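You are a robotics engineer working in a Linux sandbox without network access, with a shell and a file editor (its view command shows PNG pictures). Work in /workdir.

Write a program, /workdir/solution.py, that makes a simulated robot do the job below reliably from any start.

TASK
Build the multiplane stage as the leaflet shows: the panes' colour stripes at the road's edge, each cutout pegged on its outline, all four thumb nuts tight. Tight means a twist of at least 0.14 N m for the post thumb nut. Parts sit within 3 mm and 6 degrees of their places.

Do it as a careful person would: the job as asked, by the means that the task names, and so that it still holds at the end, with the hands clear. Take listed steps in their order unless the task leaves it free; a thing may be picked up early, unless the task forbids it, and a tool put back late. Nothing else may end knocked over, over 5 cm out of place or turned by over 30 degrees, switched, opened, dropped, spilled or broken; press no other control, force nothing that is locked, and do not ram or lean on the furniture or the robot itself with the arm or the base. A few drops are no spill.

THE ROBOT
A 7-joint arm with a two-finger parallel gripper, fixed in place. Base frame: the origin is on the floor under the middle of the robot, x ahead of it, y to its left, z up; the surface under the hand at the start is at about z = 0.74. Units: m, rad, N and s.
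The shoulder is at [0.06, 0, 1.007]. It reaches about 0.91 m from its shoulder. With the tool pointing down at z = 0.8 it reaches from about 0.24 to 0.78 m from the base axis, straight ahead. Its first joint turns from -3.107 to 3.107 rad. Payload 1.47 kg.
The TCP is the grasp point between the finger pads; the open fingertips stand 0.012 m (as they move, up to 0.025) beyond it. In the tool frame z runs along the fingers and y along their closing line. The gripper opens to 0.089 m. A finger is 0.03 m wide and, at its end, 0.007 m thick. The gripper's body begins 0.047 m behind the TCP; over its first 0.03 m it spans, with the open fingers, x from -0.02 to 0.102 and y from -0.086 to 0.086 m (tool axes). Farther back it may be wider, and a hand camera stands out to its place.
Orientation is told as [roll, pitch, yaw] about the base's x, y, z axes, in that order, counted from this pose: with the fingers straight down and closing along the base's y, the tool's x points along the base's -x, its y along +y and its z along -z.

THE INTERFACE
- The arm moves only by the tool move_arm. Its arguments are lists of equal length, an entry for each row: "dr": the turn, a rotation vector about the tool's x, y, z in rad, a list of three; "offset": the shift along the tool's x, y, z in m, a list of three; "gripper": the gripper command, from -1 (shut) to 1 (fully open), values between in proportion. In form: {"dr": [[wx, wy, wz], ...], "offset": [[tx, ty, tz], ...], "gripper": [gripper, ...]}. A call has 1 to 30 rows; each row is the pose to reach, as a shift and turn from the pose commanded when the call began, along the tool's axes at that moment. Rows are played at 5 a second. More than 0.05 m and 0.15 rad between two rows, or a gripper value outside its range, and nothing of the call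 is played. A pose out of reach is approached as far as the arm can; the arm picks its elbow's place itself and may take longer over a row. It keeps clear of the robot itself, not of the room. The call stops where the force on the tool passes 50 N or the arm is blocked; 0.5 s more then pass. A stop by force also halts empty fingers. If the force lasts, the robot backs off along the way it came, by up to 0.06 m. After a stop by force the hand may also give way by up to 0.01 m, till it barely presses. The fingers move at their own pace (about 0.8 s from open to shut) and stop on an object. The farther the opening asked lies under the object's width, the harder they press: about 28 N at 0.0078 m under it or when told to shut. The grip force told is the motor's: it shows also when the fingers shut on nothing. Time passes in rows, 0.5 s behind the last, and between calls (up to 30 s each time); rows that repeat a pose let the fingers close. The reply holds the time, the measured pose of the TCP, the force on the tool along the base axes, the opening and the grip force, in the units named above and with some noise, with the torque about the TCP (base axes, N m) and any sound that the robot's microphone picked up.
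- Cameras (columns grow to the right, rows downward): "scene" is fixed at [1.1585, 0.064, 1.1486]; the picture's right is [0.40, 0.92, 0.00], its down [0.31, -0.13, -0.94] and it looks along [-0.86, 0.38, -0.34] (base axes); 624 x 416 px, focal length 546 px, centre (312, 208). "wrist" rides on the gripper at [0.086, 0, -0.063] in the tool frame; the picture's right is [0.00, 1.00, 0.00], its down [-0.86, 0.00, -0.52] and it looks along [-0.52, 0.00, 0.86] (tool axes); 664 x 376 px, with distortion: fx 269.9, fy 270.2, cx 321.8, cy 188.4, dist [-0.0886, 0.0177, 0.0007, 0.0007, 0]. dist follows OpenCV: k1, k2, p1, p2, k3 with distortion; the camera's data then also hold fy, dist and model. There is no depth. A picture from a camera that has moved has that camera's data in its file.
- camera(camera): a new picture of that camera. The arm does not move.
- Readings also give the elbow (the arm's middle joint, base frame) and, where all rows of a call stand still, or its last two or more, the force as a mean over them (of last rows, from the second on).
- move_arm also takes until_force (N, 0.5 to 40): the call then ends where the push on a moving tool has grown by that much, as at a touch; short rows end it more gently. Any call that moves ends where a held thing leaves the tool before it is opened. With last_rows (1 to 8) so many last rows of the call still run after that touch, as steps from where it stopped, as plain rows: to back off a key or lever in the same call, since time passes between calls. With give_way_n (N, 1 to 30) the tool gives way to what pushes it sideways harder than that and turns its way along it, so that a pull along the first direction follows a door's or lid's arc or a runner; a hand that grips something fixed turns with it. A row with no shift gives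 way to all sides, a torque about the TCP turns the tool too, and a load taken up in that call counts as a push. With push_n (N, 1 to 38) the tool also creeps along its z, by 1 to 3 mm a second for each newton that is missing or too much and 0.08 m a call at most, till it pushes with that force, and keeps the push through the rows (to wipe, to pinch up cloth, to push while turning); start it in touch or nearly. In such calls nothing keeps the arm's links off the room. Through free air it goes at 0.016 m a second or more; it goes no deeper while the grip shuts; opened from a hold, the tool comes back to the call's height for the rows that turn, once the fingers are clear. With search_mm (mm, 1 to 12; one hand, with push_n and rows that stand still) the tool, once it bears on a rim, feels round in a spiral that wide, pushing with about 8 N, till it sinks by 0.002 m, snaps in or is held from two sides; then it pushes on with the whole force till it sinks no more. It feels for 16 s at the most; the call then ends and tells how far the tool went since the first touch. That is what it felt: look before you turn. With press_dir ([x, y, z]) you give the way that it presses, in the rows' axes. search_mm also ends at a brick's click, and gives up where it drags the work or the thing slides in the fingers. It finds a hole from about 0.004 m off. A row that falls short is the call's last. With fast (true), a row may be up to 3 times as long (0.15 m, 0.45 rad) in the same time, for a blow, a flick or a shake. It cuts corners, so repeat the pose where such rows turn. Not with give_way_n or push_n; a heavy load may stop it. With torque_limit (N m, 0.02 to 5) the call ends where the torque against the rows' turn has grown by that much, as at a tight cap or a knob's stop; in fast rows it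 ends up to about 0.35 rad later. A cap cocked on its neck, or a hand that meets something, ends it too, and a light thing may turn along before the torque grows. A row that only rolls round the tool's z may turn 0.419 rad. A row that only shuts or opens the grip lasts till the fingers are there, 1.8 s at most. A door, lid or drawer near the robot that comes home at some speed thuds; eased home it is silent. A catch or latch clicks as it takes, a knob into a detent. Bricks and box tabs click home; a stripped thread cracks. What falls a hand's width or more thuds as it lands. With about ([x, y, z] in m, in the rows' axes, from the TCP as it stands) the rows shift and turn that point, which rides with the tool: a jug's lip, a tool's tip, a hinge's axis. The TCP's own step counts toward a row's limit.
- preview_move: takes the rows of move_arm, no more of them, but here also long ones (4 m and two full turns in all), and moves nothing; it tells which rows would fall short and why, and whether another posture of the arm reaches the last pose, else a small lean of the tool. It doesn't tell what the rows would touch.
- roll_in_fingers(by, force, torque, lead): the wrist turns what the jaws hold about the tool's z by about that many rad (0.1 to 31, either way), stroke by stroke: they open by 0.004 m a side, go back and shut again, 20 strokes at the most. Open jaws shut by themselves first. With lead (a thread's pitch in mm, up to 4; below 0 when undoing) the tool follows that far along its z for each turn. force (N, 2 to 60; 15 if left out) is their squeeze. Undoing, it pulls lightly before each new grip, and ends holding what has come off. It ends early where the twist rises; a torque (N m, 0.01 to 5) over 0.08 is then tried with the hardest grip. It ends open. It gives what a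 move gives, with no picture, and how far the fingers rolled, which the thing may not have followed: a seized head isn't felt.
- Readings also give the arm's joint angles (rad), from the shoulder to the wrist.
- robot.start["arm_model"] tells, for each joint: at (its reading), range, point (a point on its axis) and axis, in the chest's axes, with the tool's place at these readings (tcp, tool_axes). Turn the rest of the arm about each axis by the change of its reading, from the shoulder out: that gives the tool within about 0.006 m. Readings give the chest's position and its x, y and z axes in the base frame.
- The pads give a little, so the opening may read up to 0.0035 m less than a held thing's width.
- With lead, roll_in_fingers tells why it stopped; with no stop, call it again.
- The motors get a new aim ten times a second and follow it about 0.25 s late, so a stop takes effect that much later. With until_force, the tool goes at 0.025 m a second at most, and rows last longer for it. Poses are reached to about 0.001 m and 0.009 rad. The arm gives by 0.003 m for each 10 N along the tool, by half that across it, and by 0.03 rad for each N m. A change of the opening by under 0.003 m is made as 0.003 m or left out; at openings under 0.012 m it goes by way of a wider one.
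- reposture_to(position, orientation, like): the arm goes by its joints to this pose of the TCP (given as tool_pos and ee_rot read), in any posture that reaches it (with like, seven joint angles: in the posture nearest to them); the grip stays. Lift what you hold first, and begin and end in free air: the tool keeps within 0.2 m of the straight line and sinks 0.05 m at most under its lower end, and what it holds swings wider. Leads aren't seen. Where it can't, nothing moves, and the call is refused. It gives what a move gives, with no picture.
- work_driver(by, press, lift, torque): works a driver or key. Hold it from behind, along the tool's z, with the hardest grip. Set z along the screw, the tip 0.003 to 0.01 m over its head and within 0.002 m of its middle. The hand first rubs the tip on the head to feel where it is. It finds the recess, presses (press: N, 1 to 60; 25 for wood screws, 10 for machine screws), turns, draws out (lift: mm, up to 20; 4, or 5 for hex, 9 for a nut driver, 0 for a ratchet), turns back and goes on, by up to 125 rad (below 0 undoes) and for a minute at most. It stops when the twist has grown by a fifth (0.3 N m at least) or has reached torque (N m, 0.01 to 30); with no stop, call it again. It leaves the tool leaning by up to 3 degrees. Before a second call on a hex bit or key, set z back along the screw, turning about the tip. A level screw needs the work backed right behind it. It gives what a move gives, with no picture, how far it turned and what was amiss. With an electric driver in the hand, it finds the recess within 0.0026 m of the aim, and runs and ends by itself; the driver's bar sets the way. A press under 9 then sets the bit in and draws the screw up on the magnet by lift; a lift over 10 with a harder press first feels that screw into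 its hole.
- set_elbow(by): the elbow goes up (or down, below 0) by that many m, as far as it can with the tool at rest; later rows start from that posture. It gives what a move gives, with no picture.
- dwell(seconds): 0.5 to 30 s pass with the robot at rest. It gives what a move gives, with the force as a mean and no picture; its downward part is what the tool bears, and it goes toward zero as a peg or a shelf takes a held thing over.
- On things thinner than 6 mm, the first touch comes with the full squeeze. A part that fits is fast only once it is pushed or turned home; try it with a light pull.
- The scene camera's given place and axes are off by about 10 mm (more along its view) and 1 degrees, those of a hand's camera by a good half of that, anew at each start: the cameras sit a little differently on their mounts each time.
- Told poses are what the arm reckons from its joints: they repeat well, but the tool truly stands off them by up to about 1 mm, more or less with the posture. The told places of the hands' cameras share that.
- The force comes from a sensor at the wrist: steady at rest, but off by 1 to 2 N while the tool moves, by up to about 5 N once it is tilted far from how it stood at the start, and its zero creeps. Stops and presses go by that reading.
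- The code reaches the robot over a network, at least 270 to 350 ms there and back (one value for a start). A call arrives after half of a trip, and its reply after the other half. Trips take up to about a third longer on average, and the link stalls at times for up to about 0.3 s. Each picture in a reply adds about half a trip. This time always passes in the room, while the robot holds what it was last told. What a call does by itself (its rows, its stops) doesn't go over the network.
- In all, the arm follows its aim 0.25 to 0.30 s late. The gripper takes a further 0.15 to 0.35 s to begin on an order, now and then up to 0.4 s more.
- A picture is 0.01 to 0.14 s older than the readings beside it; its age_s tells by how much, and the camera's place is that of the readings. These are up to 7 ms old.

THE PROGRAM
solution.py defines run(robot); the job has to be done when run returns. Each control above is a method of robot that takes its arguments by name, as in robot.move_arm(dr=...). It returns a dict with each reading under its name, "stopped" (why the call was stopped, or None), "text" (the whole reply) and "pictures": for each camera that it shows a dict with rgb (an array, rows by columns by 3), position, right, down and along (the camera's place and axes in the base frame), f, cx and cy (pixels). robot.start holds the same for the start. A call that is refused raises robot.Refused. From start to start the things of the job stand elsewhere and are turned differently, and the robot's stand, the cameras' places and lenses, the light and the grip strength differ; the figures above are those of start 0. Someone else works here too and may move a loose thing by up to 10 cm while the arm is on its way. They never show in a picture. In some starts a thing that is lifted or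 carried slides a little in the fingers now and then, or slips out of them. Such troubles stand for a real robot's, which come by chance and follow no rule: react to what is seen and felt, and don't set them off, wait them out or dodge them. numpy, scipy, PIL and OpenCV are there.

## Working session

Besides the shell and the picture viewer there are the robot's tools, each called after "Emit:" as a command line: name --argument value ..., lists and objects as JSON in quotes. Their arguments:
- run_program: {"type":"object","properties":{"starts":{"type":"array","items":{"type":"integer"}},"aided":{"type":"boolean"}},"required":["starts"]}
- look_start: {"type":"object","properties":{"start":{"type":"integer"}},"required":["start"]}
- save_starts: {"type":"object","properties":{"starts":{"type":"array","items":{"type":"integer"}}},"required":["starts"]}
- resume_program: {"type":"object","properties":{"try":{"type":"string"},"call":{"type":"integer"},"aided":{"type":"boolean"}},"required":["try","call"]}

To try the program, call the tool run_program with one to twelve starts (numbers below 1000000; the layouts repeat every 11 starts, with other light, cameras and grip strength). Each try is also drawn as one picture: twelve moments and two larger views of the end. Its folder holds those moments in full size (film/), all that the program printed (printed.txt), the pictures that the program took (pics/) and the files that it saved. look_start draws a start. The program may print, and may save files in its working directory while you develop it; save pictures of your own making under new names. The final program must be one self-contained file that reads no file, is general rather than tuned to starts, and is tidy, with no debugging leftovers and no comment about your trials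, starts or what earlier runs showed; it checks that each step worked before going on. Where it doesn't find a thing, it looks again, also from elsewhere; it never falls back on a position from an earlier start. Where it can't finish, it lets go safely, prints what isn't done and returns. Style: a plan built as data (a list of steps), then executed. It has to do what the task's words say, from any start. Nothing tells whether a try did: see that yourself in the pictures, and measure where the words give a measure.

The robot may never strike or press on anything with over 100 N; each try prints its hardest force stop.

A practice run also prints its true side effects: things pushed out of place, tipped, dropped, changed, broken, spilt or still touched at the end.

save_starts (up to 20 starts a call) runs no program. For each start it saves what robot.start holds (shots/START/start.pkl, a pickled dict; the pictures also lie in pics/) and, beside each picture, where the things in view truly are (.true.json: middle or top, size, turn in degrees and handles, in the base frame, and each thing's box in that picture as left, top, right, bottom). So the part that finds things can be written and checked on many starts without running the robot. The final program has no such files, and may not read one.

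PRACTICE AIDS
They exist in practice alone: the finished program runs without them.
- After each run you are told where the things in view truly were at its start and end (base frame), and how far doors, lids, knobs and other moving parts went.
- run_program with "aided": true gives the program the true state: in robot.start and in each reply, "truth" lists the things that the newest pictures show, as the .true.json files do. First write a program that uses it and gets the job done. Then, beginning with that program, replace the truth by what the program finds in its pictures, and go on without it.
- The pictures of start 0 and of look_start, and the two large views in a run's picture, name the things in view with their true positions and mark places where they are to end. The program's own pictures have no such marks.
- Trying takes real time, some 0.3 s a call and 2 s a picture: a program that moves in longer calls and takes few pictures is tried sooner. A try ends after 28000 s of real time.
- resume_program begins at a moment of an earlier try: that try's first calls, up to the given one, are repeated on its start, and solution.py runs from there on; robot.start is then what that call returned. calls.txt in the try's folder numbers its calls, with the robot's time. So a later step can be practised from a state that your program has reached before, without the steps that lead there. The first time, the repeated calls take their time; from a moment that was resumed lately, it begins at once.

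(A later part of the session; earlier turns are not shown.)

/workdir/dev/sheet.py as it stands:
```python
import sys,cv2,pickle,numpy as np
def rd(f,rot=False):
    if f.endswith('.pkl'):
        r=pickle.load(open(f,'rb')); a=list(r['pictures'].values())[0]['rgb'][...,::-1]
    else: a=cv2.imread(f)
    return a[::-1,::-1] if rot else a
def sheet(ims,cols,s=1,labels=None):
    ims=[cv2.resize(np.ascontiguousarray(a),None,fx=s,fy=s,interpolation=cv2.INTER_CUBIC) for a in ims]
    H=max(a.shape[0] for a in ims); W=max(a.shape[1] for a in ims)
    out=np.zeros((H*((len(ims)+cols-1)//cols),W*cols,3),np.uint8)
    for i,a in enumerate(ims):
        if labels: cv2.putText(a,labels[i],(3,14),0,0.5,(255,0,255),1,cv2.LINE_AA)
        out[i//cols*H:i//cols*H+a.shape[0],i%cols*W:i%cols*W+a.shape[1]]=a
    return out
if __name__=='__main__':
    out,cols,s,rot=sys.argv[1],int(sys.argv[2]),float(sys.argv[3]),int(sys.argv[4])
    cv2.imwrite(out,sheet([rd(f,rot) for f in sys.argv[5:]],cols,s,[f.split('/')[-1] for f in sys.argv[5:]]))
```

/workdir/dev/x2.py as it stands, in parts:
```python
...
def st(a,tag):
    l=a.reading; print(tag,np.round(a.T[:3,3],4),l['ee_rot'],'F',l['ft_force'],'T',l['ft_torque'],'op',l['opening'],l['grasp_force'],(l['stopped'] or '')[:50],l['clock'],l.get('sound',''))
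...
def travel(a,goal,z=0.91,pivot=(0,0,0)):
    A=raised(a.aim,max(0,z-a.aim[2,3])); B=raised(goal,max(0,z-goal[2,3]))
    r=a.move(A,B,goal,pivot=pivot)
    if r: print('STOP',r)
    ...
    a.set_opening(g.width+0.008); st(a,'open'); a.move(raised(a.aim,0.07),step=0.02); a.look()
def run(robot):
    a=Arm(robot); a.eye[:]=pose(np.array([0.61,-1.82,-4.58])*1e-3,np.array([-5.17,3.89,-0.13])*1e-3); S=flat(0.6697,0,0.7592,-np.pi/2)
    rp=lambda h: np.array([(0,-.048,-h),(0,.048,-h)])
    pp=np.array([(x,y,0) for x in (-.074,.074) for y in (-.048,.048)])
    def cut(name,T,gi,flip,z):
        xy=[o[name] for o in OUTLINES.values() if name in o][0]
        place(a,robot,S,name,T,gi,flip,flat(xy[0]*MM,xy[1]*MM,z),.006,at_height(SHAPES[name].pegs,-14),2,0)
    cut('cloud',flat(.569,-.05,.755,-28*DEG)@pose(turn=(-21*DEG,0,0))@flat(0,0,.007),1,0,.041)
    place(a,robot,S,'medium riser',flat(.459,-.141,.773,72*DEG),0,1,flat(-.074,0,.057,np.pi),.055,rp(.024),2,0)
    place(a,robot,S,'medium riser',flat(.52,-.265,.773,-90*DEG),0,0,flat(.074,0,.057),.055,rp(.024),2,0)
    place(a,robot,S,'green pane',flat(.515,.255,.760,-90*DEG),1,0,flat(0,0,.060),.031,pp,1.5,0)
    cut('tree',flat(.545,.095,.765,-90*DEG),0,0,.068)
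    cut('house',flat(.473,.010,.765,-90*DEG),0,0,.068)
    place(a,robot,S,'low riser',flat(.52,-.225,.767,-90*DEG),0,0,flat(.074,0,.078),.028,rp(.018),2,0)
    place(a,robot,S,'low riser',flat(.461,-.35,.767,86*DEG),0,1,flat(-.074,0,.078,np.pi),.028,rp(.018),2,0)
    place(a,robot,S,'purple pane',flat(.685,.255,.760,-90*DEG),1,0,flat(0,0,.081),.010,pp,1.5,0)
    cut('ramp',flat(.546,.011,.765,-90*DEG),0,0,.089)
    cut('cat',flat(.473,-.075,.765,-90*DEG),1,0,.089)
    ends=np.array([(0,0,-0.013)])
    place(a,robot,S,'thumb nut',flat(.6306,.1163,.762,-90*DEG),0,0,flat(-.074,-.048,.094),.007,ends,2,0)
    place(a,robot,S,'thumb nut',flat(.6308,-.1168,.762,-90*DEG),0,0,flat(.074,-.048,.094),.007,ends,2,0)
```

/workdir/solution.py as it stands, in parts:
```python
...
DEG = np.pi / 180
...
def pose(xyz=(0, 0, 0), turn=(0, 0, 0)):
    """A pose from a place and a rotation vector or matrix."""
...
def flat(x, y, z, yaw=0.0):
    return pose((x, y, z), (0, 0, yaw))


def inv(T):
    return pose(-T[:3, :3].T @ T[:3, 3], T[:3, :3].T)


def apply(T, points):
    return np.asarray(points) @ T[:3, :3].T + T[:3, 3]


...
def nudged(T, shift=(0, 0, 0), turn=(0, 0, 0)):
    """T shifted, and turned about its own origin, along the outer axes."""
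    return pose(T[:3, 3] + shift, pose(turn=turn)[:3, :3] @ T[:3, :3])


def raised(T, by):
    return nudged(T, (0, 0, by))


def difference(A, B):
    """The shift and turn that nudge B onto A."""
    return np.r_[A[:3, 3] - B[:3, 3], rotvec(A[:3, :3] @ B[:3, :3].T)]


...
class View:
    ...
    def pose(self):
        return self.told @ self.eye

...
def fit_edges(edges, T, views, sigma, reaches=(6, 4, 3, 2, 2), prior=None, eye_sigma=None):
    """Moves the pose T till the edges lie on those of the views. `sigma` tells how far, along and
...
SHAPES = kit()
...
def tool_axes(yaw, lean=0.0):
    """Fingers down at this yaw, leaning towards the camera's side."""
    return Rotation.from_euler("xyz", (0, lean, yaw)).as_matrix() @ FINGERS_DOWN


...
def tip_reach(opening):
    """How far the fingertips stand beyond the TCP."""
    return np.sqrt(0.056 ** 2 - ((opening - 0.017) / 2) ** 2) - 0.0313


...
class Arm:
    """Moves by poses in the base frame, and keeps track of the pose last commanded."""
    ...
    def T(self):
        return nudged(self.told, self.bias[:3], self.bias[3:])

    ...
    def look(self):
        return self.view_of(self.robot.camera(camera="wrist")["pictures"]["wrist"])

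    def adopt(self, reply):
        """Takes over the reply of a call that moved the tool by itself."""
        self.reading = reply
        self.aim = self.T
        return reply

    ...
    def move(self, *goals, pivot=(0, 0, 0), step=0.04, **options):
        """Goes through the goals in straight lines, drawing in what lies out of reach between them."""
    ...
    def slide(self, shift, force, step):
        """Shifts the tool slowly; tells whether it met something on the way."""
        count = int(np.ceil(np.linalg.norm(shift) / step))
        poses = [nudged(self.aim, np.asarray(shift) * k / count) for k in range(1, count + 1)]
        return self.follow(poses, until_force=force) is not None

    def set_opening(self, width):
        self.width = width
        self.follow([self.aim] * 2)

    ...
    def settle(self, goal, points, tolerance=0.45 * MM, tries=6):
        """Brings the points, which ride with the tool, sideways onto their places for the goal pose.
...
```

Emit:
resume_program --try "005_start4" --call 125 --aided true

```text
start 4: the program ran to its end; ended at 604 s after 286 calls; force stops 2, the hardest at 79 N; side effects: none; picture: runs/006_start4/film.png
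truly, at the start (base frame, m): tall riser middle [0.488, -0.451, 0.755], turned 119.0 degrees; tall riser middle [0.52, -0.305, 0.764], turned -90.0 degrees; pane with blue grips middle [0.685, -0.255, 0.765], turned -90.0 degrees; cloud cutout middle [0.569, -0.05, 0.755], turned -28.0 degrees; sun cutout middle [0.465, 0.066, 0.756], turned -21.0 degrees; medium riser middle [0.459, -0.141, 0.761], turned 72.0 degrees; medium riser middle [0.52, -0.265, 0.761], turned -90.0 degrees; pane with green grips middle [0.515, 0.255, 0.765], turned -90.0 degrees; house cutout middle [0.473, 0.01, 0.758], turned -90.0 degrees; tree cutout middle [0.545, 0.095, 0.758], turned -90.0 degrees; low riser middle [0.52, -0.225, 0.758], turned -90.0 degrees; low riser middle [0.461, -0.35, 0.758], turned 86.0 degrees; pane with purple grips middle [0.685, 0.255, 0.765], turned -90.0 degrees; skating cat cutout middle [0.473, -0.075, 0.758], turned -90.0 degrees; ramp cutout middle [0.546, 0.011, 0.758], turned -90.0 degrees; post thumb nut middle [0.632, 0.117, 0.755], turned -90.0 degrees
truly, at the end (base frame, m): tall riser middle [0.704, 0.077, 0.774], turned 78.0 degrees; tall riser middle [0.673, -0.066, 0.774], turned -102.0 degrees; pane with blue grips middle [0.688, 0.005, 0.797], turned -102.0 degrees; cloud cutout middle [0.569, -0.05, 0.755], turned -28.0 degrees; sun cutout middle [0.713, -0.036, 0.793], turned -104.0 degrees; medium riser middle [0.703, 0.077, 0.804], turned 78.0 degrees; medium riser middle [0.673, -0.067, 0.804], turned -102.0 degrees; pane with green grips middle [0.689, 0.006, 0.824], turned -102.0 degrees; house cutout middle [0.701, 0.043, 0.82], turned -102.0 degrees; tree cutout middle [0.68, -0.032, 0.82], turned -103.0 degrees; low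 riser middle [0.673, -0.066, 0.828], turned -102.0 degrees; low riser middle [0.704, 0.079, 0.828], turned 78.0 degrees; pane with purple grips middle [0.689, 0.006, 0.845], turned -102.0 degrees; skating cat cutout middle [0.674, 0.024, 0.841], turned -104.0 degrees; ramp cutout middle [0.546, 0.011, 0.758], turned -90.0 degrees; post thumb nut middle [0.632, 0.117, 0.755], turned -90.0 degrees
3.138] F [0.3, -0.4, 0.3] T [0.06, 0.03, 0.01] op 0.0 22.6 the jaws are shut, and hold nothing 565.7 
open [0.6203 0.0752 0.8816] [-0.011, -0.016, -3.138] F [0.3, -0.3, 0.4] T [0.05, 0.04, 0.0] op 0.0282 0.0  568.0 
thumb nut fit 0.8177295873110775 [-0.03236971 -0.16486098  0.30987344  0.29583988 -4.22520014 -0.0053962 ]
down [ 0.6345 -0.1228  0.8164] [-0.035, 0.042, -3.131] F [-4.0, -1.8, 6.8] T [0.25, -0.08, 0.13] op 0.0339 0.0 stopped in row 2: the force on the tool changed by 577.8 
grip [ 0.635  -0.1215  0.8136] [-0.026, 0.033, -3.133] F [0.3, -0.1, 0.3] T [0.01, 0.03, 0.0] op 0.0 22.8  579.7 
w [ 0.39 -0.18  0.11] [0.02, 0.03, 0.01]
held 0.13442135565489974 43.5 [ 0.28686696 -0.00972853 -0.17773319  0.02902819  0.70787501 -0.0029399 ] [ 1.02497007  0.67748644  1.29363605 29.88755961 29.69072384 29.99999224]
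held 0.2607033804464273 42.5 [-0.08061536  0.00965104  0.04147356  0.01749888 -0.08990616  0.00072009] [0.54628457 0.44471144 0.63216864 9.98761894 9.98370104 9.99998798]
base 0.1338010162507194 312.0 [-0.02840726  0.01760522  0.02571683 -0.00121605  0.00138596 -0.16288466] [0.40811324 0.47300046 0.4571336  0.49980841 0.49989386 2.84675966]
settle 0.5642683308677562 7.899999999999977
hover [ 0.6262 -0.0786  0.9135] [-0.026, 0.026, -3.135] F [0.4, -0.4, 0.2] T [0.05, 0.05, 0.01] op 0.0 22.3  592.8 
in [ 0.6258 -0.0791  0.9035] [-0.026, 0.026, -3.135] F [0.2, -0.2, 0.5] T [0.02, 0.01, 0.0] op 0.0 22.7  595.6 
   rel [-0.21612662 -0.63800437 -1.15620117 -0.92130429  3.64421247 -1.63984732]
slide [ 0.6259 -0.079   0.9016] [-0.026, 0.025, -3.134] F [0.1, -0.3, 0.3] T [0.03, 0.0, 0.01] op 0.0 22.7  596.7 
   rel [-0.17201134 -0.54278793 -3.05183891 -0.93141592  4.6433059  -0.63899146]
clock: 599.5
tool_pos: [0.6268, -0.0787, 0.9021]
ee_rot: [-0.026, 0.026, -3.134]
ft_force: [0.2, -0.3, 0.4]
mean force: [0.14, -0.32, 0.34]
ft_torque: [0.04, 0.01, 0.01]
opening: 0.0
grasp_force: 22.8
joint angles: [2.162, -0.634, -2.103, 1.707, -0.572, 1.121, 0.213]
elbow: [0.2059, -0.137, 1.2269]
chest position: [0.0, -0.0001, 1.007]
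chest axes: [[1.0, 0.0, 0.0], [0.0, 1.0, 0.0], [0.0, 0.0, 1.0]]
stops so far: 2, the hardest at 79 N
fingers rolled: 0.0
strokes: 0
stopped: the jaws are shut, and hold nothing
roll [ 0.626  -0.0788  0.902 ] [-0.026, 0.026, -3.134] F [0.2, -0.3, 0.4] T [0.04, 0.01, 0.01] op 0.0 22.8 the jaws are shut, and hold nothing 599.5 
open [ 0.6261 -0.0789  0.902 ] [-0.026, 0.026, -3.134] F [0.1, -0.3, 0.4] T [0.04, -0.01, 0.01] op 0.0282 0.1  601.8
```

```bash
cd /workdir; cat runs/006_start4/printed.txt | sed -E 's/([0-9]\.[0-9]{3})[0-9]+/\1/g' | cut -c1-200 | head -170
```

```text
cloud fit 0.877 [-1.367 -1.237 -0.582  5.208   0.041  0.413]
down [ 0.574 -0.044  0.804] [0.01, -0.354, -2.069] F [-1.4, 0.9, 1.0] T [-0.01, 0.0, 0.01] op 0.061 0.0 stopped in row 3: the force on the tool changed by 198.7 
grip [ 0.574  -0.044  0.804] [0.005, -0.363, -2.067] F [0.0, -0.1, -0.3] T [0.01, 0.0, 0.0] op 0.0 22.1  200.7 
w [-0.04  0.11 -0.27] [-0.02, 0.0, 0.0]
held 0.139 79.0 [-0.067 -0.019  0.274 -2.658 -0.066 -0.669] [ 0.957  1.104  0.805 27.863 24.928 28.764]
held 0.183 80.0 [-0.167  0.123  0.170  -0.056   0.425 -0.149] [0.494 0.495 0.568 9.745 9.875 9.685 ]
base 0.731 276.0 [-1.174  0.536 -0.248  0.026 -0.009  0.886] [0.233 0.271 0.327 0.498 0.498 2.203 ]
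settle 0.958 7.900
hover [0.690 0.026 0.851] [0.002, 0.009, 3.131] F [0.0, 0.0, 0.0] T [0.0, -0.01, 0.0] op 0.0 21.9  215.6 
in [0.691 0.027  0.841] [0.002, 0.009, 3.131] F [0.0, -0.2, 0.0] T [0.04, -0.01, 0.01] op 0.0 22.0  218.4 
   rel [ 0.880 -0.766  -0.980  1.057 -5.023 -4.112]
slide [0.691 0.026 0.839] [0.002, 0.009, 3.131] F [0.1, 0.1, 0.1] T [-0.01, 0.01, 0.0] op 0.0 21.8  219.5 
   rel [ 0.880 -0.866  -2.980  1.057 -5.023 -4.112]
open [0.691 0.026 0.839] [0.002, 0.009, 3.131] F [0.1, 0.1, 0.1] T [-0.01, 0.0, 0.0] op 0.056 0.0  222.0 
medium riser fit 0.830 [-1.374 -0.518 -0.157 -0.578 -1.165  4.839]
down [ 0.458 -0.141  0.784] [-0.003, 0.0, 2.831] F [0.1, -0.1, 0.0] T [0.02, 0.01, 0.01] op 0.032 0.1  233.0 
grip [ 0.458 -0.141  0.784] [-0.003, 0.0, 2.831] F [0.2, -0.2, 0.0] T [0.02, 0.02, 0.0] op 0.017 27.6  234.9 
w [ 0.19  0.   -0.4 ] [0.01, 0.02, 0.01]
held 0.735 132.8 [-0.426  0.095 -0.082 -0.816 -0.381 -0.444] [ 0.448  0.193  0.605 26.122 10.867  2.905]
held 0.334 132.8 [ 0.864  0.062 -0.465 -0.044  1.588 -2.609] [0.360 0.172 0.538  9.963  7.637 4.137]
base 0.681 312.0 [-1.152  0.333 -0.146  0.012 -0.007  0.367] [0.193 0.327 0.360 0.499 0.499 2.227]
settle 0.232 1.800
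hover [0.668 0.074 0.886] [-0.004, 0.0, -3.137] F [0.4, -0.2, -0.3] T [0.04, 0.04, 0.0] op 0.017 28.3  243.3 
in [0.668 0.074 0.875] [-0.004, -0.002, -3.137] F [0.4, -0.2, -0.1] T [0.03, 0.04, 0.01] op 0.017 27.9  246.1 
   rel [ 0.266  0.197 47.811 -0.106  2.860  2.040]
slide [0.668 0.073 0.83  ] [-0.004, -0.002, -3.137] F [0.2, -0.3, 0.7] T [0.02, 0.0, -0.01] op 0.017 27.2 stopped in row 17: the force on the tool changed b 250.5 
   rel [-0.133 -0.302  2.011 -0.106  2.860  2.040]
open [0.669  0.074 0.830] [-0.004, -0.002, -3.137] F [0.3, -0.2, 0.1] T [0.02, 0.03, 0.0] op 0.025 0.1  252.6 
medium riser fit 0.828 [-1.498 -0.194 -0.535 -0.544  2.867 -1.747]
down [ 0.518 -0.265  0.784] [-0.003, 0.003, 3.14] F [0.2, -0.3, 0.0] T [0.05, 0.02, 0.0] op 0.032 0.0  263.8 
grip [ 0.518 -0.265  0.784] [-0.003, 0.003, 3.14] F [0.3, -0.4, 0.0] T [0.04, 0.03, 0.0] op 0.017 28.0  265.4 
w [ 0.22 -0.28 -0.37] [0.05, 0.04, -0.01]
held 0.638 132.8 [-0.363  -0.479  0.062   0.061 -1.742 -1.898] [ 0.547  0.131  0.690 28.548  8.872  3.220]
held 0.697 132.8 [ 0.197 -0.188 -0.105 -0.041 -1.406 -0.231] [0.359 0.117 0.415 9.925 5.483 2.749]
base 0.625 312.0 [-0.796  0.267 -0.016  0.003 -0.006  0.548] [0.226 0.336 0.379 0.499 0.499 2.367]
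settle 0.348 1.800
hover [ 0.669 -0.073  0.885] [-0.004, 0.004, -3.138] F [0.2, -0.1, -0.3] T [0.02, 0.03, 0.0] op 0.017 27.8  273.8 
in [ 0.669 -0.073  0.875] [-0.004, 0.004, -3.138] F [0.1, -0.1, -0.2] T [0.02, 0.02, 0.01] op 0.017 27.9  276.6 
   rel [ 0.274   0.333 47.544  0.638 -1.354  0.303 ]
slide [ 0.669  -0.073  0.827] [-0.004, 0.004, -3.138] F [0.5, -0.4, 0.4] T [0.05, -0.01, 0.01] op 0.017 27.8 stopped in row 17: the force on the tool changed b 281.2 
   rel [ 0.074   0.533 -0.955  0.638 -1.354  0.303 ]
open [ 0.669 -0.072  0.828] [-0.002, 0.004, -3.138] F [0.8, 0.9, 2.6] T [0.02, 0.07, -0.01] op 0.025 0.1  283.3 
green pane fit 0.767 [-0.835  0.114  0.262  1.271 -0.433 -1.070]
down [0.514 0.157 0.786] [0.002, 0.002, 3.14] F [0.4, -0.2, 0.1] T [0.04, 0.04, 0.01] op 0.025 0.1  294.6 
grip [0.514 0.158 0.787] [0.002, 0.002, 3.14] F [0.6, -0.3, 0.1] T [0.02, 0.07, -0.02] op 0.012 27.8  296.4 
w [ 0.27 -0.13 -1.14] [-0.08, 0.03, -0.01]
held 0.815 194.0 [-0.065  0.061   0.942  0.644 -1.440  -4.432] [0.323 0.252 0.299 4.623 4.556 5.178]
held 0.775 194.0 [ 0.044 -0.167 -0.440 -0.821  -1.698 -0.531] [0.271 0.209 0.242 3.768 4.509 4.340]
base 0.640 312.0 [-0.910  0.292 -0.025  0.011 -0.015  0.495] [0.215 0.341 0.361 0.498  0.499 2.343]
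settle 0.428 1.699
hover [ 0.670 -0.096  0.879] [0.002, 0.0, -3.14] F [0.4, -0.3, -1.1] T [-0.05, 0.04, 0.0] op 0.012 28.1  304.8 
in [ 0.669 -0.095  0.869] [0.002, 0.0, -3.14] F [0.3, -0.3, -1.1] T [-0.05, 0.04, -0.01] op 0.012 27.9  307.6 
   rel [ 0.100  0.907 23.619 -0.107  0.921 -1.274]
slide [ 0.670 -0.096   0.845 ] [-0.002, 0.002, -3.14] F [-0.9, 0.0, 3.2] T [0.01, 0.06, 0.03] op 0.012 27.8  310.2 
   rel [ 0.352  0.712 -0.294  3.901 -1.061 -1.275]
open [ 0.670 -0.096  0.845] [0.0, 0.002, -3.14] F [0.3, -0.1, 0.1] T [0.02, 0.04, 0.0] op 0.020 0.2  312.8 
tree fit 0.706 [-1.554 -0.011  0.156 -1.068 -4.794 -2.515]
down [0.551  0.095 0.784] [0.002, -0.001, 3.136] F [0.4, -0.2, 0.0] T [0.03, 0.06, 0.01] op 0.048 0.2  323.8 
grip [0.550 0.095 0.784] [0.002, -0.001, 3.136] F [0.4, -0.2, 0.3] T [0.02, 0.06, 0.0] op 0.033 27.5  325.4 
w [ 0.43 -0.12 -0.25] [0.02, 0.05, 0.0]
held 0.613 100.900 [-0.696  0.322  0.168 -0.054  0.651  1.775] [ 0.864  0.220  0.793 21.686  17.137 14.663 ]
held 0.717 100.900 [ 0.064 -0.178 -0.246  0.062 -0.590  0.618] [0.460 0.174 0.450 9.407 8.762 8.218]
base 0.636 295.200 [-0.975  0.519 -0.181  0.004  -0.006   1.018] [0.202 0.306 0.331 0.498 0.498 2.205]
settle 0.083 6.699
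hover [ 0.676 -0.039  0.855] [0.006, -0.005, 3.136] F [0.4, -0.3, 0.0] T [0.04, 0.06, 0.0] op 0.033 28.1  338.3 
in [ 0.677 -0.039  0.845] [0.006, -0.005, 3.136] F [0.4, -0.2, 0.3] T [0.03, 0.03, 0.0] op 0.033 28.3  341.1 
   rel [ 0.464 -0.031 -0.987 -4.656  3.144 -0.467]
slide [ 0.677 -0.039  0.845] [0.004, -0.004, 3.138] F [-0.5, 0.0, 3.1] T [0.07, 0.03, 0.01] op 0.033 28.2  342.1 
   rel [ 0.784 -0.109 -0.996 -2.658  2.131  1.518 ]
open [ 0.676 -0.039  0.844 ] [0.003, -0.003, 3.136] F [0.5, -0.3, 0.2] T [0.04, 0.07, 0.0] op 0.042 0.2  344.3 
house fit 0.848 [-0.940 -0.341  0.082  0.112  6.623 -0.961]
down [0.465 0.009 0.783] [-0.002, -0.003, -3.142] F [0.3, -0.1, 0.2] T [0.02, 0.04, 0.01] op 0.049 0.1  355.1 
grip [0.465 0.009 0.783] [0.002, 0.0, 3.142] F [0.3, -0.3, 0.0] T [0.04, 0.05, 0.0] op 0.035 28.0  357.0 
w [ 0.24 -0.11 -0.06] [0.02, 0.04, 0.0]
held 0.601 189.200 [ -0.776  -0.123   0.449  -3.782 -12.317
   2.389 ] [ 0.687  0.158  0.732 15.436 13.346 12.081]
held 0.649 189.200 [ 0.236  -0.071  -0.094 -0.064  1.083    0.772] [0.404 0.144 0.425 8.591 7.743 7.431]
base 0.524 302.0 [-1.126  0.345 -0.164  0.011 -0.011 -0.223] [0.235 0.287 0.357 0.499 0.499 2.367]
settle 0.258 1.800
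hover [0.666 0.038 0.852] [-0.003, -0.003, -3.138] F [0.4, -0.1, 0.0] T [0.01, 0.05, 0.0] op 0.035 27.6  365.0 
in [0.665 0.038 0.843] [-0.003, -0.002, -3.138] F [0.7, -0.1, 1.0] T [0.02, 0.02, 0.01] op 0.035 27.7  367.8 
   rel [-1.069 -0.069 -1.460   1.794 -0.916  5.646]
slide [0.665 0.038 0.843] [-0.002, -0.002, -3.14] F [-0.8, 0.1, 3.8] T [-0.02, 0.02, -0.02] op 0.035 27.5  368.8 
   rel [-0.969 -0.098 -1.460  0.789 -0.916  3.650]
open [0.667 0.038 0.842] [-0.002, -0.002, -3.14] F [-0.1, -0.1, 0.9] T [0.02, 0.04, 0.0] op 0.044 0.1  370.9 
low riser fit 0.793 [-1.023 -0.157  0.140  0.356 -0.626  0.453]
down [ 0.519 -0.225  0.778] [0.0, 0.0, -3.14] F [0.4, -0.2, 0.2] T [0.04, 0.05, 0.0] op 0.032 0.1  382.4 
grip [ 0.519 -0.225  0.779 ] [0.0, 0.002, -3.141] F [0.6, -0.3, 0.4] T [0.04, 0.05, 0.0] op 0.017 27.8  384.2 
w [ 0.3  -0.2  -0.33] [0.02, 0.04, 0.0]
held 0.666 132.8 [-0.138  -0.201  0.186 -0.768 -0.610  -1.406] [ 0.556  0.128  0.701 27.680  8.630  3.004]
held 0.672 132.8 [-0.035   -0.148  0.021 -0.010 -1.917  -1.458] [0.354 0.119 0.425  9.899 5.530 2.779]
base 0.511 312.0 [-0.545  0.717  0.270  0.014  0.002  0.795] [0.208 0.363 0.373 0.499 0.499 2.375]
settle 0.513 7.899
hover [ 0.669 -0.073  0.880] [0.0, 0.002, -3.136] F [0.2, -0.2, -0.2] T [0.03, 0.01, 0.0] op 0.017 27.7  398.5 
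in [ 0.669 -0.073  0.870] [0.0, 0.002, -3.136] F [0.3, -0.3, -0.1] T [0.05, 0.03, 0.0] op 0.017 28.3  401.3 
   rel [-0.154 -0.325 21.088   0.973 -2.214  1.832]
slide [ 0.669 -0.073  0.850] [0.0, 0.002, -3.136] F [-0.1, -0.1, 0.7] T [0.0, 0.03, -0.01] op 0.017 28.4 stopped in row 9: the force on the tool changed by 404.1 
   rel [ 0.045 -0.125  1.188   0.973 -2.214  1.832]
open [ 0.67   -0.073  0.851] [0.0, 0.002, -3.136] F [1.0, -0.3, 2.3] T [-0.01, -0.03, 0.01] op 0.025 0.0  406.8 
low riser fit 0.801 [-0.531 -0.216  1.070 -0.938 -9.874 -8.765]
down [ 0.460 -0.351   0.779] [0.0, 0.0, 3.063] F [0.4, -0.2, 0.1] T [0.03, 0.05, 0.01] op 0.032 0.2  418.1 
grip [ 0.460 -0.350  0.779] [0.0, 0.0, 3.063] F [0.4, -0.3, 0.2] T [0.04, 0.06, 0.0] op 0.017 28.3  420.0 
w [ 0.41 -0.25 -0.35] [0.04, 0.04, 0.0]
held 0.703 132.8 [-0.669 -0.527  0.059  0.536  3.849 -5.842] [ 0.471  0.134  0.598 27.419   7.672  2.887]
held 0.682 132.8 [ 0.057  0.117 -0.257  0.044 -1.247  1.703] [0.346 0.119 0.408 9.896 5.392 2.679]
base 0.531 312.0 [-0.704  0.229  0.138  0.004 -0.001   0.491] [0.199 0.403 0.377 0.499 0.499 2.334]
settle 1.204 7.899
hover [0.669 0.074  0.880] [0.0, -0.004, 3.142] F [0.3, -0.3, -0.3] T [0.04, 0.03, 0.0] op 0.017 27.8  435.5 
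in [0.669 0.074 0.869] [0.0, -0.005, 3.142] F [0.3, -0.1, 0.0] T [0.01, 0.04, 0.0] op 0.017 27.7  438.3 
   rel [-0.274  -0.271 20.428 -0.322 -1.946 -3.167]
slide [0.67   0.074  0.850] [0.0, -0.005, 3.142] F [0.3, -0.5, 0.7] T [0.08, 0.03, 0.02] op 0.017 28.3 stopped in row 8: the force on the tool changed by 440.8 
   rel [ 0.225  -0.371  1.528 -0.322 -1.946 -3.167]
open [0.67   0.073 0.852] [0.004, -0.002, 3.142] F [0.1, -1.3, 3.3] T [-0.04, 0.03, 0.01] op 0.025 0.0  442.9 
purple pane fit 0.740 [-0.681  0.322  1.349  3.954 -8.130 -5.198]
down [0.685 0.160 0.796] [0.003, 0.003, 3.138] F [0.2, 0.3, 0.7] T [-0.01, 0.04, 0.0] op 0.025 0.1 stopped in row 5: the force on the tool changed by 453.4 
grip [0.685 0.159 0.796] [0.001, 0.003, 3.138] F [0.4, -0.4, 0.3] T [0.0, 0.03, 0.02] op 0.012 27.9  455.2 
w [ 0.28 -0.09 -1.04] [-0.09, 0.02, 0.0]
held 0.827 188.0 [ 0.824  1.086  0.860  8.053 -0.687 -4.919] [0.578 0.244 0.503 8.754 5.723 8.055]
held 0.829 188.0 [ 0.022  0.314  0.117 -1.824  0.166  0.241] [0.391 0.215 0.333  5.657 4.750  5.543]
base 0.470 312.0 [-2.962e-01  6.794e-01  2.035e-01  1.005e-02
 -1.887e-04  2.850e-01] [0.210  0.398 0.385 0.499 0.499 2.453]
settle 0.741 7.899
hover [ 0.670 -0.096  0.888] [0.007, -0.005, -3.136] F [0.4, -0.5, -0.9] T [-0.04, 0.04, -0.01] op 0.012 28.3  469.5 
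in [ 0.671 -0.096  0.878] [0.008, -0.005, -3.135] F [0.1, -0.2, -0.7] T [-0.07, 0.01, 0.0] op 0.012 28.2  472.4 
   rel [ 0.482 -0.345    3.141  1.574  0.679  0.156 ]
slide [ 0.671 -0.096  0.875] [0.002, -0.001, -3.131] F [-0.2, -0.1, 0.4] T [0.0, 0.0, 0.03] op 0.012 27.7 stopped in row 3: the force on the tool changed by 474.0 
   rel [ 0.134 -0.141  0.720  7.617 -3.251  4.141 ]
open [ 0.671 -0.096  0.876 ] [0.007, -0.009, -3.133] F [0.3, -0.3, 0.2] T [0.04, 0.04, 0.0] op 0.020 0.1  476.1 
ramp fit 0.921 [-0.109 -0.387   1.047  10.036 -0.236 -0.105]
down [0.546 0.001 0.799] [0.002, 0.004, -1.574] F [0.3, -0.2, 0.3] T [0.03, 0.04, 0.01] op 0.042 0.0 stopped in row 4: the force on the tool changed by 488.1 
grip [5.460e-01 7.000e-04 7.991e-01] [0.002, 0.0, -1.576] F [0.3, -0.4, 0.1] T [0.06, 0.02, 0.01] op 0.0 20.5  490.2 
w [ 0.41 -0.04  0.13] [0.02, 0.04, -0.01]
held 0.050 64.599 [-0.457 -0.193    0.162 -0.545  -0.628 -1.533] [ 0.859  1.248  1.406 29.618 29.737  26.420]
held 0.105 61.599 [-0.151 -0.020  0.035 -0.059 -0.018 -0.092] [0.442 0.631 0.671 9.962 9.984 9.746]
base 0.548 270.0 [ 0.411  0.106  0.155  0.003 -0.006  0.231] [0.154 0.301 0.418 0.499 0.499 2.379]
settle 0.365 1.699
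hover [ 0.635 -0.040  0.890] [0.004, -0.01, -1.569] F [0.4, -0.3, 0.1] T [0.04, 0.04, 0.0] op 0.0 20.8  497.3 
in [ 0.635 -0.040  0.880] [0.004, -0.01, -1.569] F [0.5, -0.3, 0.3] T [0.04, 0.06, 0.0] op 0.0 20.9  500.2 
   rel [ 0.200 -0.199 -0.398 -1.357 -2.023  5.122]
slide [ 0.635 -0.040  0.877] [0.004, -0.01, -1.569] F [0.4, -0.2, 0.3] T [0.02, 0.05, 0.01] op 0.0 20.9  501.2 
   rel [ 0.300 -0.199 -3.798 -1.357 -2.023  5.122]
open [ 0.635 -0.040  0.877] [0.004, -0.01, -1.569] F [0.4, -0.2, 0.3] T [0.02, 0.04, 0.01] op 0.035 0.0  503.5 
cat fit 0.947 [-0.634 -0.529  0.582   -6.068 -7.221  1.488 ]
down [ 0.469 -0.075  0.783] [0.002, 0.0, -3.124] F [0.2, -0.3, 0.4] T [0.04, 0.0, 0.01] op 0.048 0.1  515.7 
grip [ 0.469 -0.075  0.784 ] [0.002, 0.0, -3.124] F [0.2, -0.2, 0.5] T [0.04, 0.02, 0.01] op 0.034 27.6  517.6 
w [ 0.31 -0.08  0.16] [0.01, 0.03, 0.01]
held 0.673 110.999 [-0.702 -0.382  0.037 -1.997  7.517   1.160] [ 0.626   0.172  0.688 19.562 13.657 10.818]
held 0.762 110.999 [-0.109  0.322 -0.149 -1.356 -1.624  0.603] [0.404 0.160  0.414 9.109  7.390  7.355]
base 0.335 312.0 [-0.357  0.286  0.265 -0.001  0.007 -0.481] [0.251 0.303 0.404 0.499 0.499 2.577]
settle 0.315 2.899
hover [0.649 0.015  0.876] [-0.007, 0.002, -3.126] F [0.3, -0.3, 0.2] T [0.02, 0.03, 0.0] op 0.034 27.7  526.9 
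in [0.649 0.015  0.867] [-0.007, 0.002, -3.126] F [0.4, -0.2, 0.9] T [0.0, 0.03, 0.01] op 0.034 27.9 stopped in row 10: the force on the tool changed b 530.1 
   rel [ 0.118 -0.312   0.573  2.127 -0.315  0.577]
open [0.649 0.015 0.867] [-0.007, 0.002, -3.126] F [0.3, -0.1, 0.3] T [0.0, 0.04, 0.0] op 0.042 0.1  532.2 
thumb nut fit 0.743 [-0.032  1.126  0.175 -1.276 -1.856 -0.018]
down [0.629 0.118 0.792] [-0.001, 0.002, -3.14] F [-0.2, -0.1, 1.0] T [0.0, 0.01, -0.02] op 0.034 0.0 stopped in row 2: the force on the tool changed by 543.0 
grip [0.628 0.118 0.793] [-0.004, -0.003, -3.14] F [-0.2, 0.9, 2.5] T [-0.09, -0.04, 0.01] op 0.0 22.7  545.6 
w [ 0.4  -0.15  0.18] [0.01, 0.06, 0.0]
held 0.103 18.5 [-0.144  0.090  0.115 -0.123 -0.056   0.004] [ 1.124  1.027  1.243 29.936 29.891 29.999]
held 0.172 20.5 [ 0.059 -0.028 -0.042 -0.047  0.069   0.001] [0.608 0.588 0.635 9.997 9.993 9.999]
base 0.159 260.4 [ 4.413e-01  4.896e-01 -5.935e-02  1.528e-04
 -9.563e-04  4.422e-02] [0.395 0.423 0.457 0.499 0.499 2.857 ]
settle 0.577 7.899
hover [0.62   0.075 0.894] [-0.011, -0.016, -3.138] F [0.2, -0.3, 0.2] T [0.04, 0.03, 0.0] op 0.0 22.8  559.0 
in [0.620 0.075 0.883] [-0.011, -0.017, -3.138] F [0.2, -0.3, 0.4] T [0.04, 0.01, 0.01] op 0.0 22.4  561.8 
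   rel [-0.284 -0.548 -0.445  0.443  0.907    1.122]
slide [0.620 0.075 0.881] [-0.011, -0.017, -3.138] F [0.2, -0.4, 0.4] T [0.05, 0.02, 0.01] op 0.0 22.7  562.9 
   rel [-0.284 -0.448 -2.645  0.443  0.907    1.122]
clock: 565.7
tool_pos: [0.621, 0.075, 0.881]
```

View /workdir/runs/006_start4/film.png

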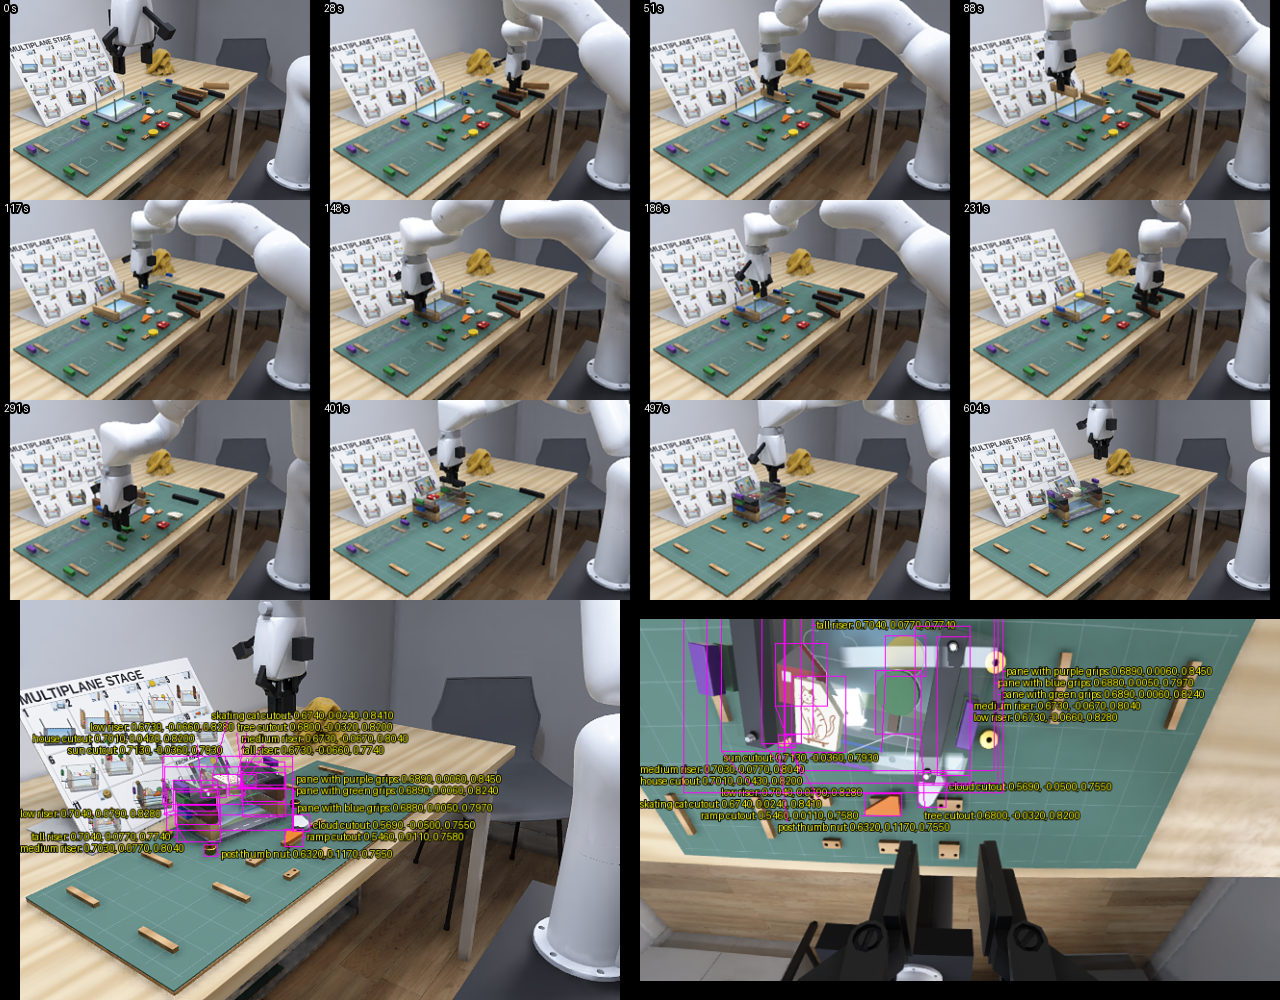

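```bash
cd /workdir
grep -n "" runs/006_start4/calls.txt | sed -n '250,275p'; ls runs/006_start4/film; python - <<'E'
import cv2,glob,sys
sys.path.insert(0,'/workdir/dev')
from sheet import sheet
fs=sorted(glob.glob('/workdir/runs/006_start4/film/*'))
print([ (f,cv2.imread(f).shape) for f in fs[:2]])
ims=[]
for k in range(11):
    a=cv2.imread(f'/workdir/shots/{k}/pics/000_scene.png') if glob.glob(f'/workdir/shots/{k}/pics/000_scene.png') else cv2.imread(glob.glob(f'/workdir/shots/{k}/pics/*scene.png')[0])
    ims.append(a)
cv2.imwrite('/workdir/tmp/a.png',sheet(ims,3,0.75,[str(k) for k in range(11)]))
E
```

```text
250:250 376.7 s move_arm
251:251 377.0 s camera
252:252 379.0 s move_arm
253:253 379.3 s camera
254:254 380.5 s move_arm
255:255 382.4 s move_arm
256:256 384.2 s move_arm
257:257 385.8 s move_arm
258:258 386.1 s camera
259:259 387.6 s dwell
260:260 390.6 s move_arm
261:261 390.9 s camera
262:262 392.3 s move_arm
263:263 393.5 s move_arm
264:264 394.8 s move_arm
265:265 396.0 s move_arm
266:266 397.2 s move_arm
267:267 398.5 s move_arm
268:268 401.3 s move_arm
269:269 404.1 s move_arm
270:270 404.4 s camera
271:271 406.8 s move_arm
272:272 408.4 s move_arm
273:273 408.7 s camera
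274:274 412.7 s move_arm
275:275 413.0 s camera
00_0s.png
01_28s.png
02_51s.png
03_88s.png
04_117s.png
05_148s.png
06_186s.png
07_231s.png
08_291s.png
09_401s.png
10_497s.png
11_604s.png
[('/workdir/runs/006_start4/film/00_0s.png', (400, 640, 3)), ('/workdir/runs/006_start4/film/01_28s.png', (400, 640, 3))]
```

View /workdir/tmp/a.png

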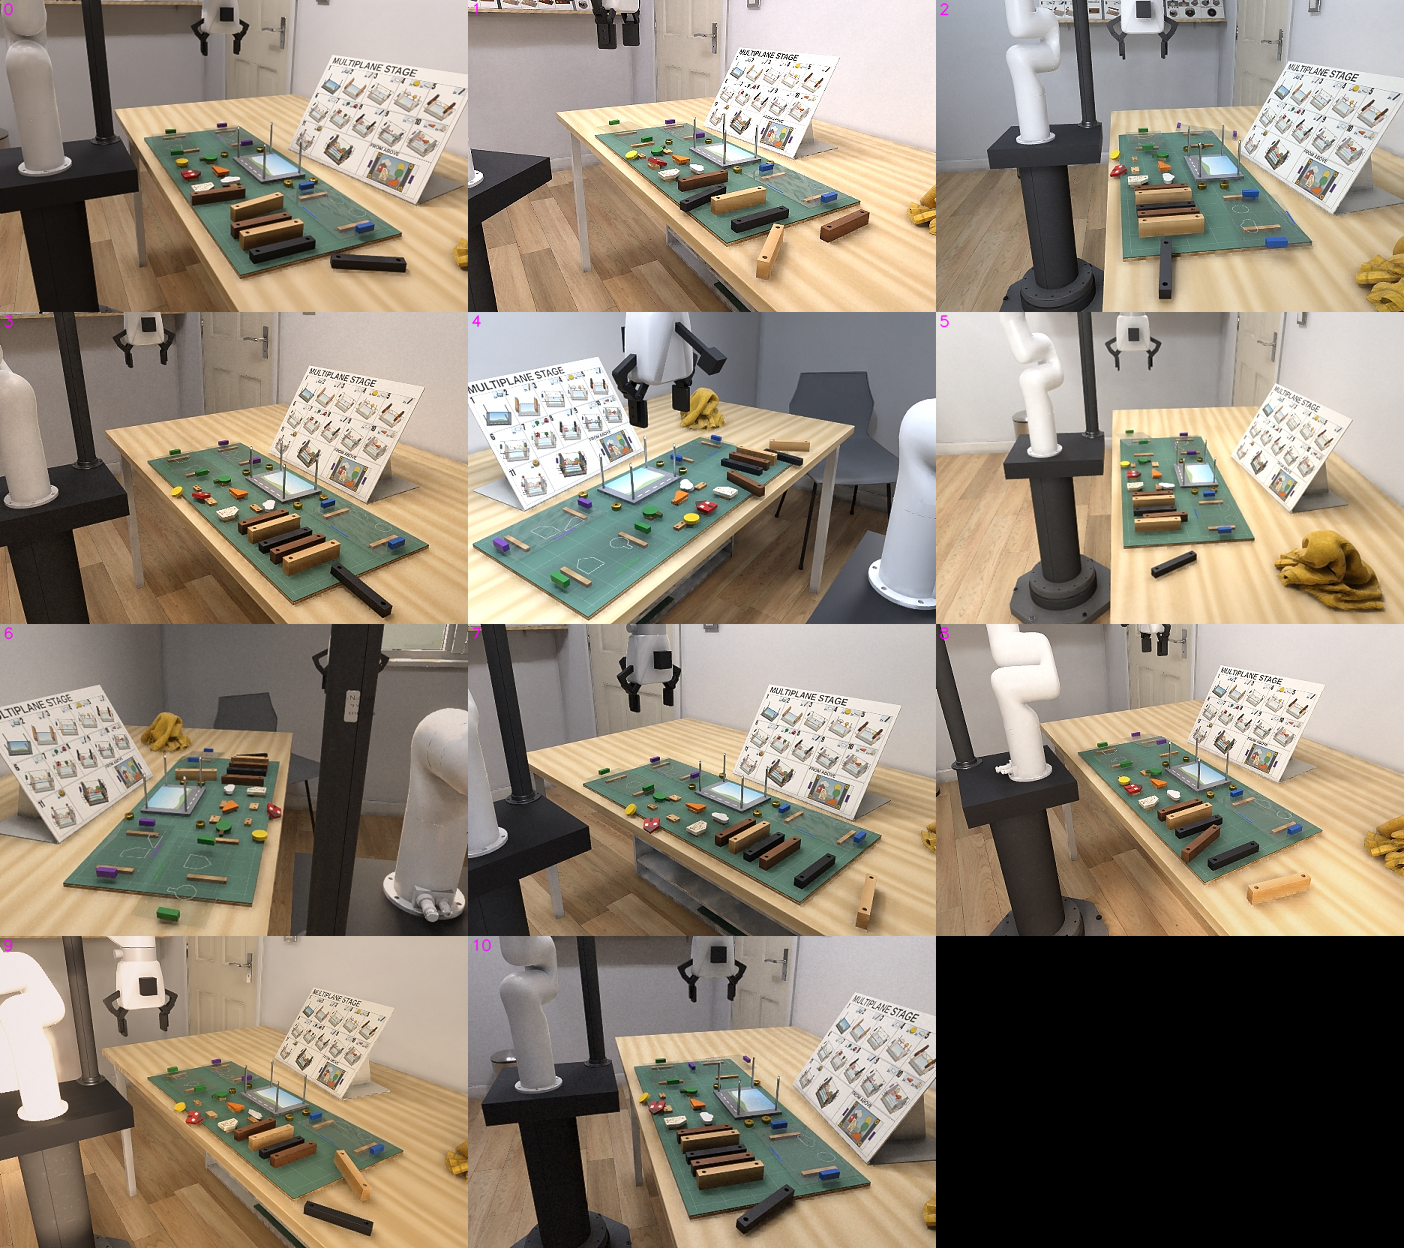

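```bash
cd /workdir; awk '$2>525 && $2<545' runs/006_start4/calls.txt; python - <<'E'
s=open('/workdir/dev/x2.py').read()
s=s[:s.index('def run(robot)')]
s+='''
def nut(a,robot,S,T0,yaw,goal):
    sh=SHAPES['thumb nut']; R=tool_axes(yaw,25*DEG)
    P=pose(T0[:3,3]+(0,0,-0.006)-R[:,2]*(tip_reach(0.02)-0.009)+R[:,0]*0.006,R); a.width=0.032
    travel(a,nudged(P,-0.06*R[:,2]),z=0.90); v=a.look()
    f=fit_edges(sh.edges,T0,[v],[.003,.003,.0005,.01,.01,.01]); print('fit',f.score,difference(f.T,T0)*1000)
    P=nudged(P,f.T[:3,3]-T0[:3,3])
    a.slide(0.06*R[:,2],4,0.005); st(a,'down'); a.set_opening(0); st(a,'grip'); hold=inv(a.T)@f.T
    if a.opening<0.015: return
    a.slide(-0.06*R[:,2],5,0.005); st(a,'up')
    goal=pose((S@goal)[:3,3],T0[:3,:3]); hover=raised(goal,0.011)
    travel(a,hover@inv(hold),z=0.90); v=a.look()
    f=fit_edges(sh.edges,a.T@hold,[v],[.001]*3+[.02]*3,(4,3,2,2)); print('held',f.score,f.count,difference(f.T,a.T@hold)*1000,f.spread*1000); hold=inv(a.T)@f.T
    print(a.settle(hover@inv(hold),apply(hold,np.array([(0,0,-.013)])),0.0006))
    hit=a.slide((0,0,-0.013),2,0.001); st(a,'in'); print('   rel',difference(a.T@hold,goal)*1000); N=a.T@hold
    a.set_opening(0.028); a.look(); a.move(raised(a.aim,0.03)); a.look()
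    G=pose(N[:3,3]+(0,0,tip_reach(0.02)-0.009),tool_axes(yaw))
    a.move(raised(G,0.02)); a.look(); a.slide((0,0,-0.02),4,0.004); st(a,'over')
    for k in range(3):
        r=a.adopt(robot.roll_in_fingers(by=31,force=15,torque=0.2,lead=1.0)); print(r['text']); st(a,'roll'); a.width=a.opening; a.look()
        print('   rel',difference(a.T@inv(G)@N,goal)*1000)
        if k and r['stopped']: break
    a.move(raised(a.aim,0.04)); a.look()
def run(robot):
    a=Arm(robot); a.eye[:]=pose(np.array([0.61,-1.82,-4.58])*1e-3,np.array([-5.17,3.89,-0.13])*1e-3); S=flat(0.6697,0,0.7592,-np.pi/2)
    nut(a,robot,S,flat(.6306,.1163,.762,-90*DEG),-90*DEG,flat(-.074,-.048,.094))
'''
open('/workdir/dev/x3.py','w').write(s)
E
cat src/*.py dev/x3.py > solution.py
```

```text
353 525.7 s move_arm
354 526.9 s move_arm
355 530.1 s move_arm
356 530.4 s camera
357 532.2 s move_arm
358 533.8 s move_arm
359 534.1 s camera
360 537.7 s move_arm
361 538.0 s camera
362 540.0 s move_arm
363 540.3 s camera
364 541.8 s move_arm
365 543.0 s move_arm
```

Emit:
resume_program --try "006_start4" --call 358 --aided true

```text
start 4: the program ran to its end; ended at 541 s after 5 calls; force stops 1, the hardest at 50 N; side effects: plane pane is still touched; picture: runs/007_start4/film.png
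truly, at the start (base frame, m): tall riser middle [0.488, -0.451, 0.755], turned 119.0 degrees; tall riser middle [0.52, -0.305, 0.764], turned -90.0 degrees; pane with blue grips middle [0.685, -0.255, 0.765], turned -90.0 degrees; cloud cutout middle [0.569, -0.05, 0.755], turned -28.0 degrees; sun cutout middle [0.465, 0.066, 0.756], turned -21.0 degrees; medium riser middle [0.459, -0.141, 0.761], turned 72.0 degrees; medium riser middle [0.52, -0.265, 0.761], turned -90.0 degrees; pane with green grips middle [0.515, 0.255, 0.765], turned -90.0 degrees; house cutout middle [0.473, 0.01, 0.758], turned -90.0 degrees; tree cutout middle [0.545, 0.095, 0.758], turned -90.0 degrees; low riser middle [0.52, -0.225, 0.758], turned -90.0 degrees; low riser middle [0.461, -0.35, 0.758], turned 86.0 degrees; pane with purple grips middle [0.685, 0.255, 0.765], turned -90.0 degrees; skating cat cutout middle [0.473, -0.075, 0.758], turned -90.0 degrees; ramp cutout middle [0.546, 0.011, 0.758], turned -90.0 degrees; post thumb nut middle [0.632, 0.117, 0.755], turned -90.0 degrees
truly, at the end (base frame, m): tall riser middle [0.671, 0.074, 0.774], turned 90.0 degrees; tall riser middle [0.671, -0.073, 0.774], turned -90.0 degrees; pane with blue grips middle [0.671, 0.0, 0.797], turned -90.0 degrees; cloud cutout middle [0.569, -0.05, 0.755], turned -28.0 degrees; medium riser middle [0.67, 0.074, 0.804], turned 90.0 degrees; medium riser middle [0.671, -0.074, 0.804], turned -90.0 degrees; pane with green grips middle [0.67, 0.001, 0.824], turned -90.0 degrees; house cutout middle [0.473, 0.011, 0.758], turned -90.0 degrees; tree cutout middle [0.669, -0.039, 0.82], turned -90.0 degrees; low riser middle [0.67, -0.074, 0.828], turned -90.0 degrees; low riser middle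 [0.461, -0.35, 0.758], turned 86.0 degrees; pane with purple grips middle [0.685, 0.255, 0.765], turned -90.0 degrees; skating cat cutout middle [0.655, 0.017, 0.824], turned -94.0 degrees; ramp cutout middle [0.546, 0.011, 0.758], turned -90.0 degrees; post thumb nut middle [0.632, 0.117, 0.755], turned -90.0 degrees; post thumb nut middle [0.734, 0.123, 0.755], turned -86.0 degrees
fit 0.9016933140305982 [ 0.82990417  0.02011899 -0.02421526  0.13455836 -0.0031465  -0.00096722]
down [0.6332 0.0944 0.8494] [0.026, 0.442, -1.544] F [-4.6, -1.8, 10.0] T [-0.04, 0.1, -0.02] op 0.0272 1.4 stopped in row 2: the force on the tool changed by 539.0 
grip [0.6357 0.0942 0.849 ] [0.035, 0.443, -1.545] F [1.6, -0.7, 6.7] T [-0.06, 0.01, 0.02] op 0.0 21.8  541.0
```

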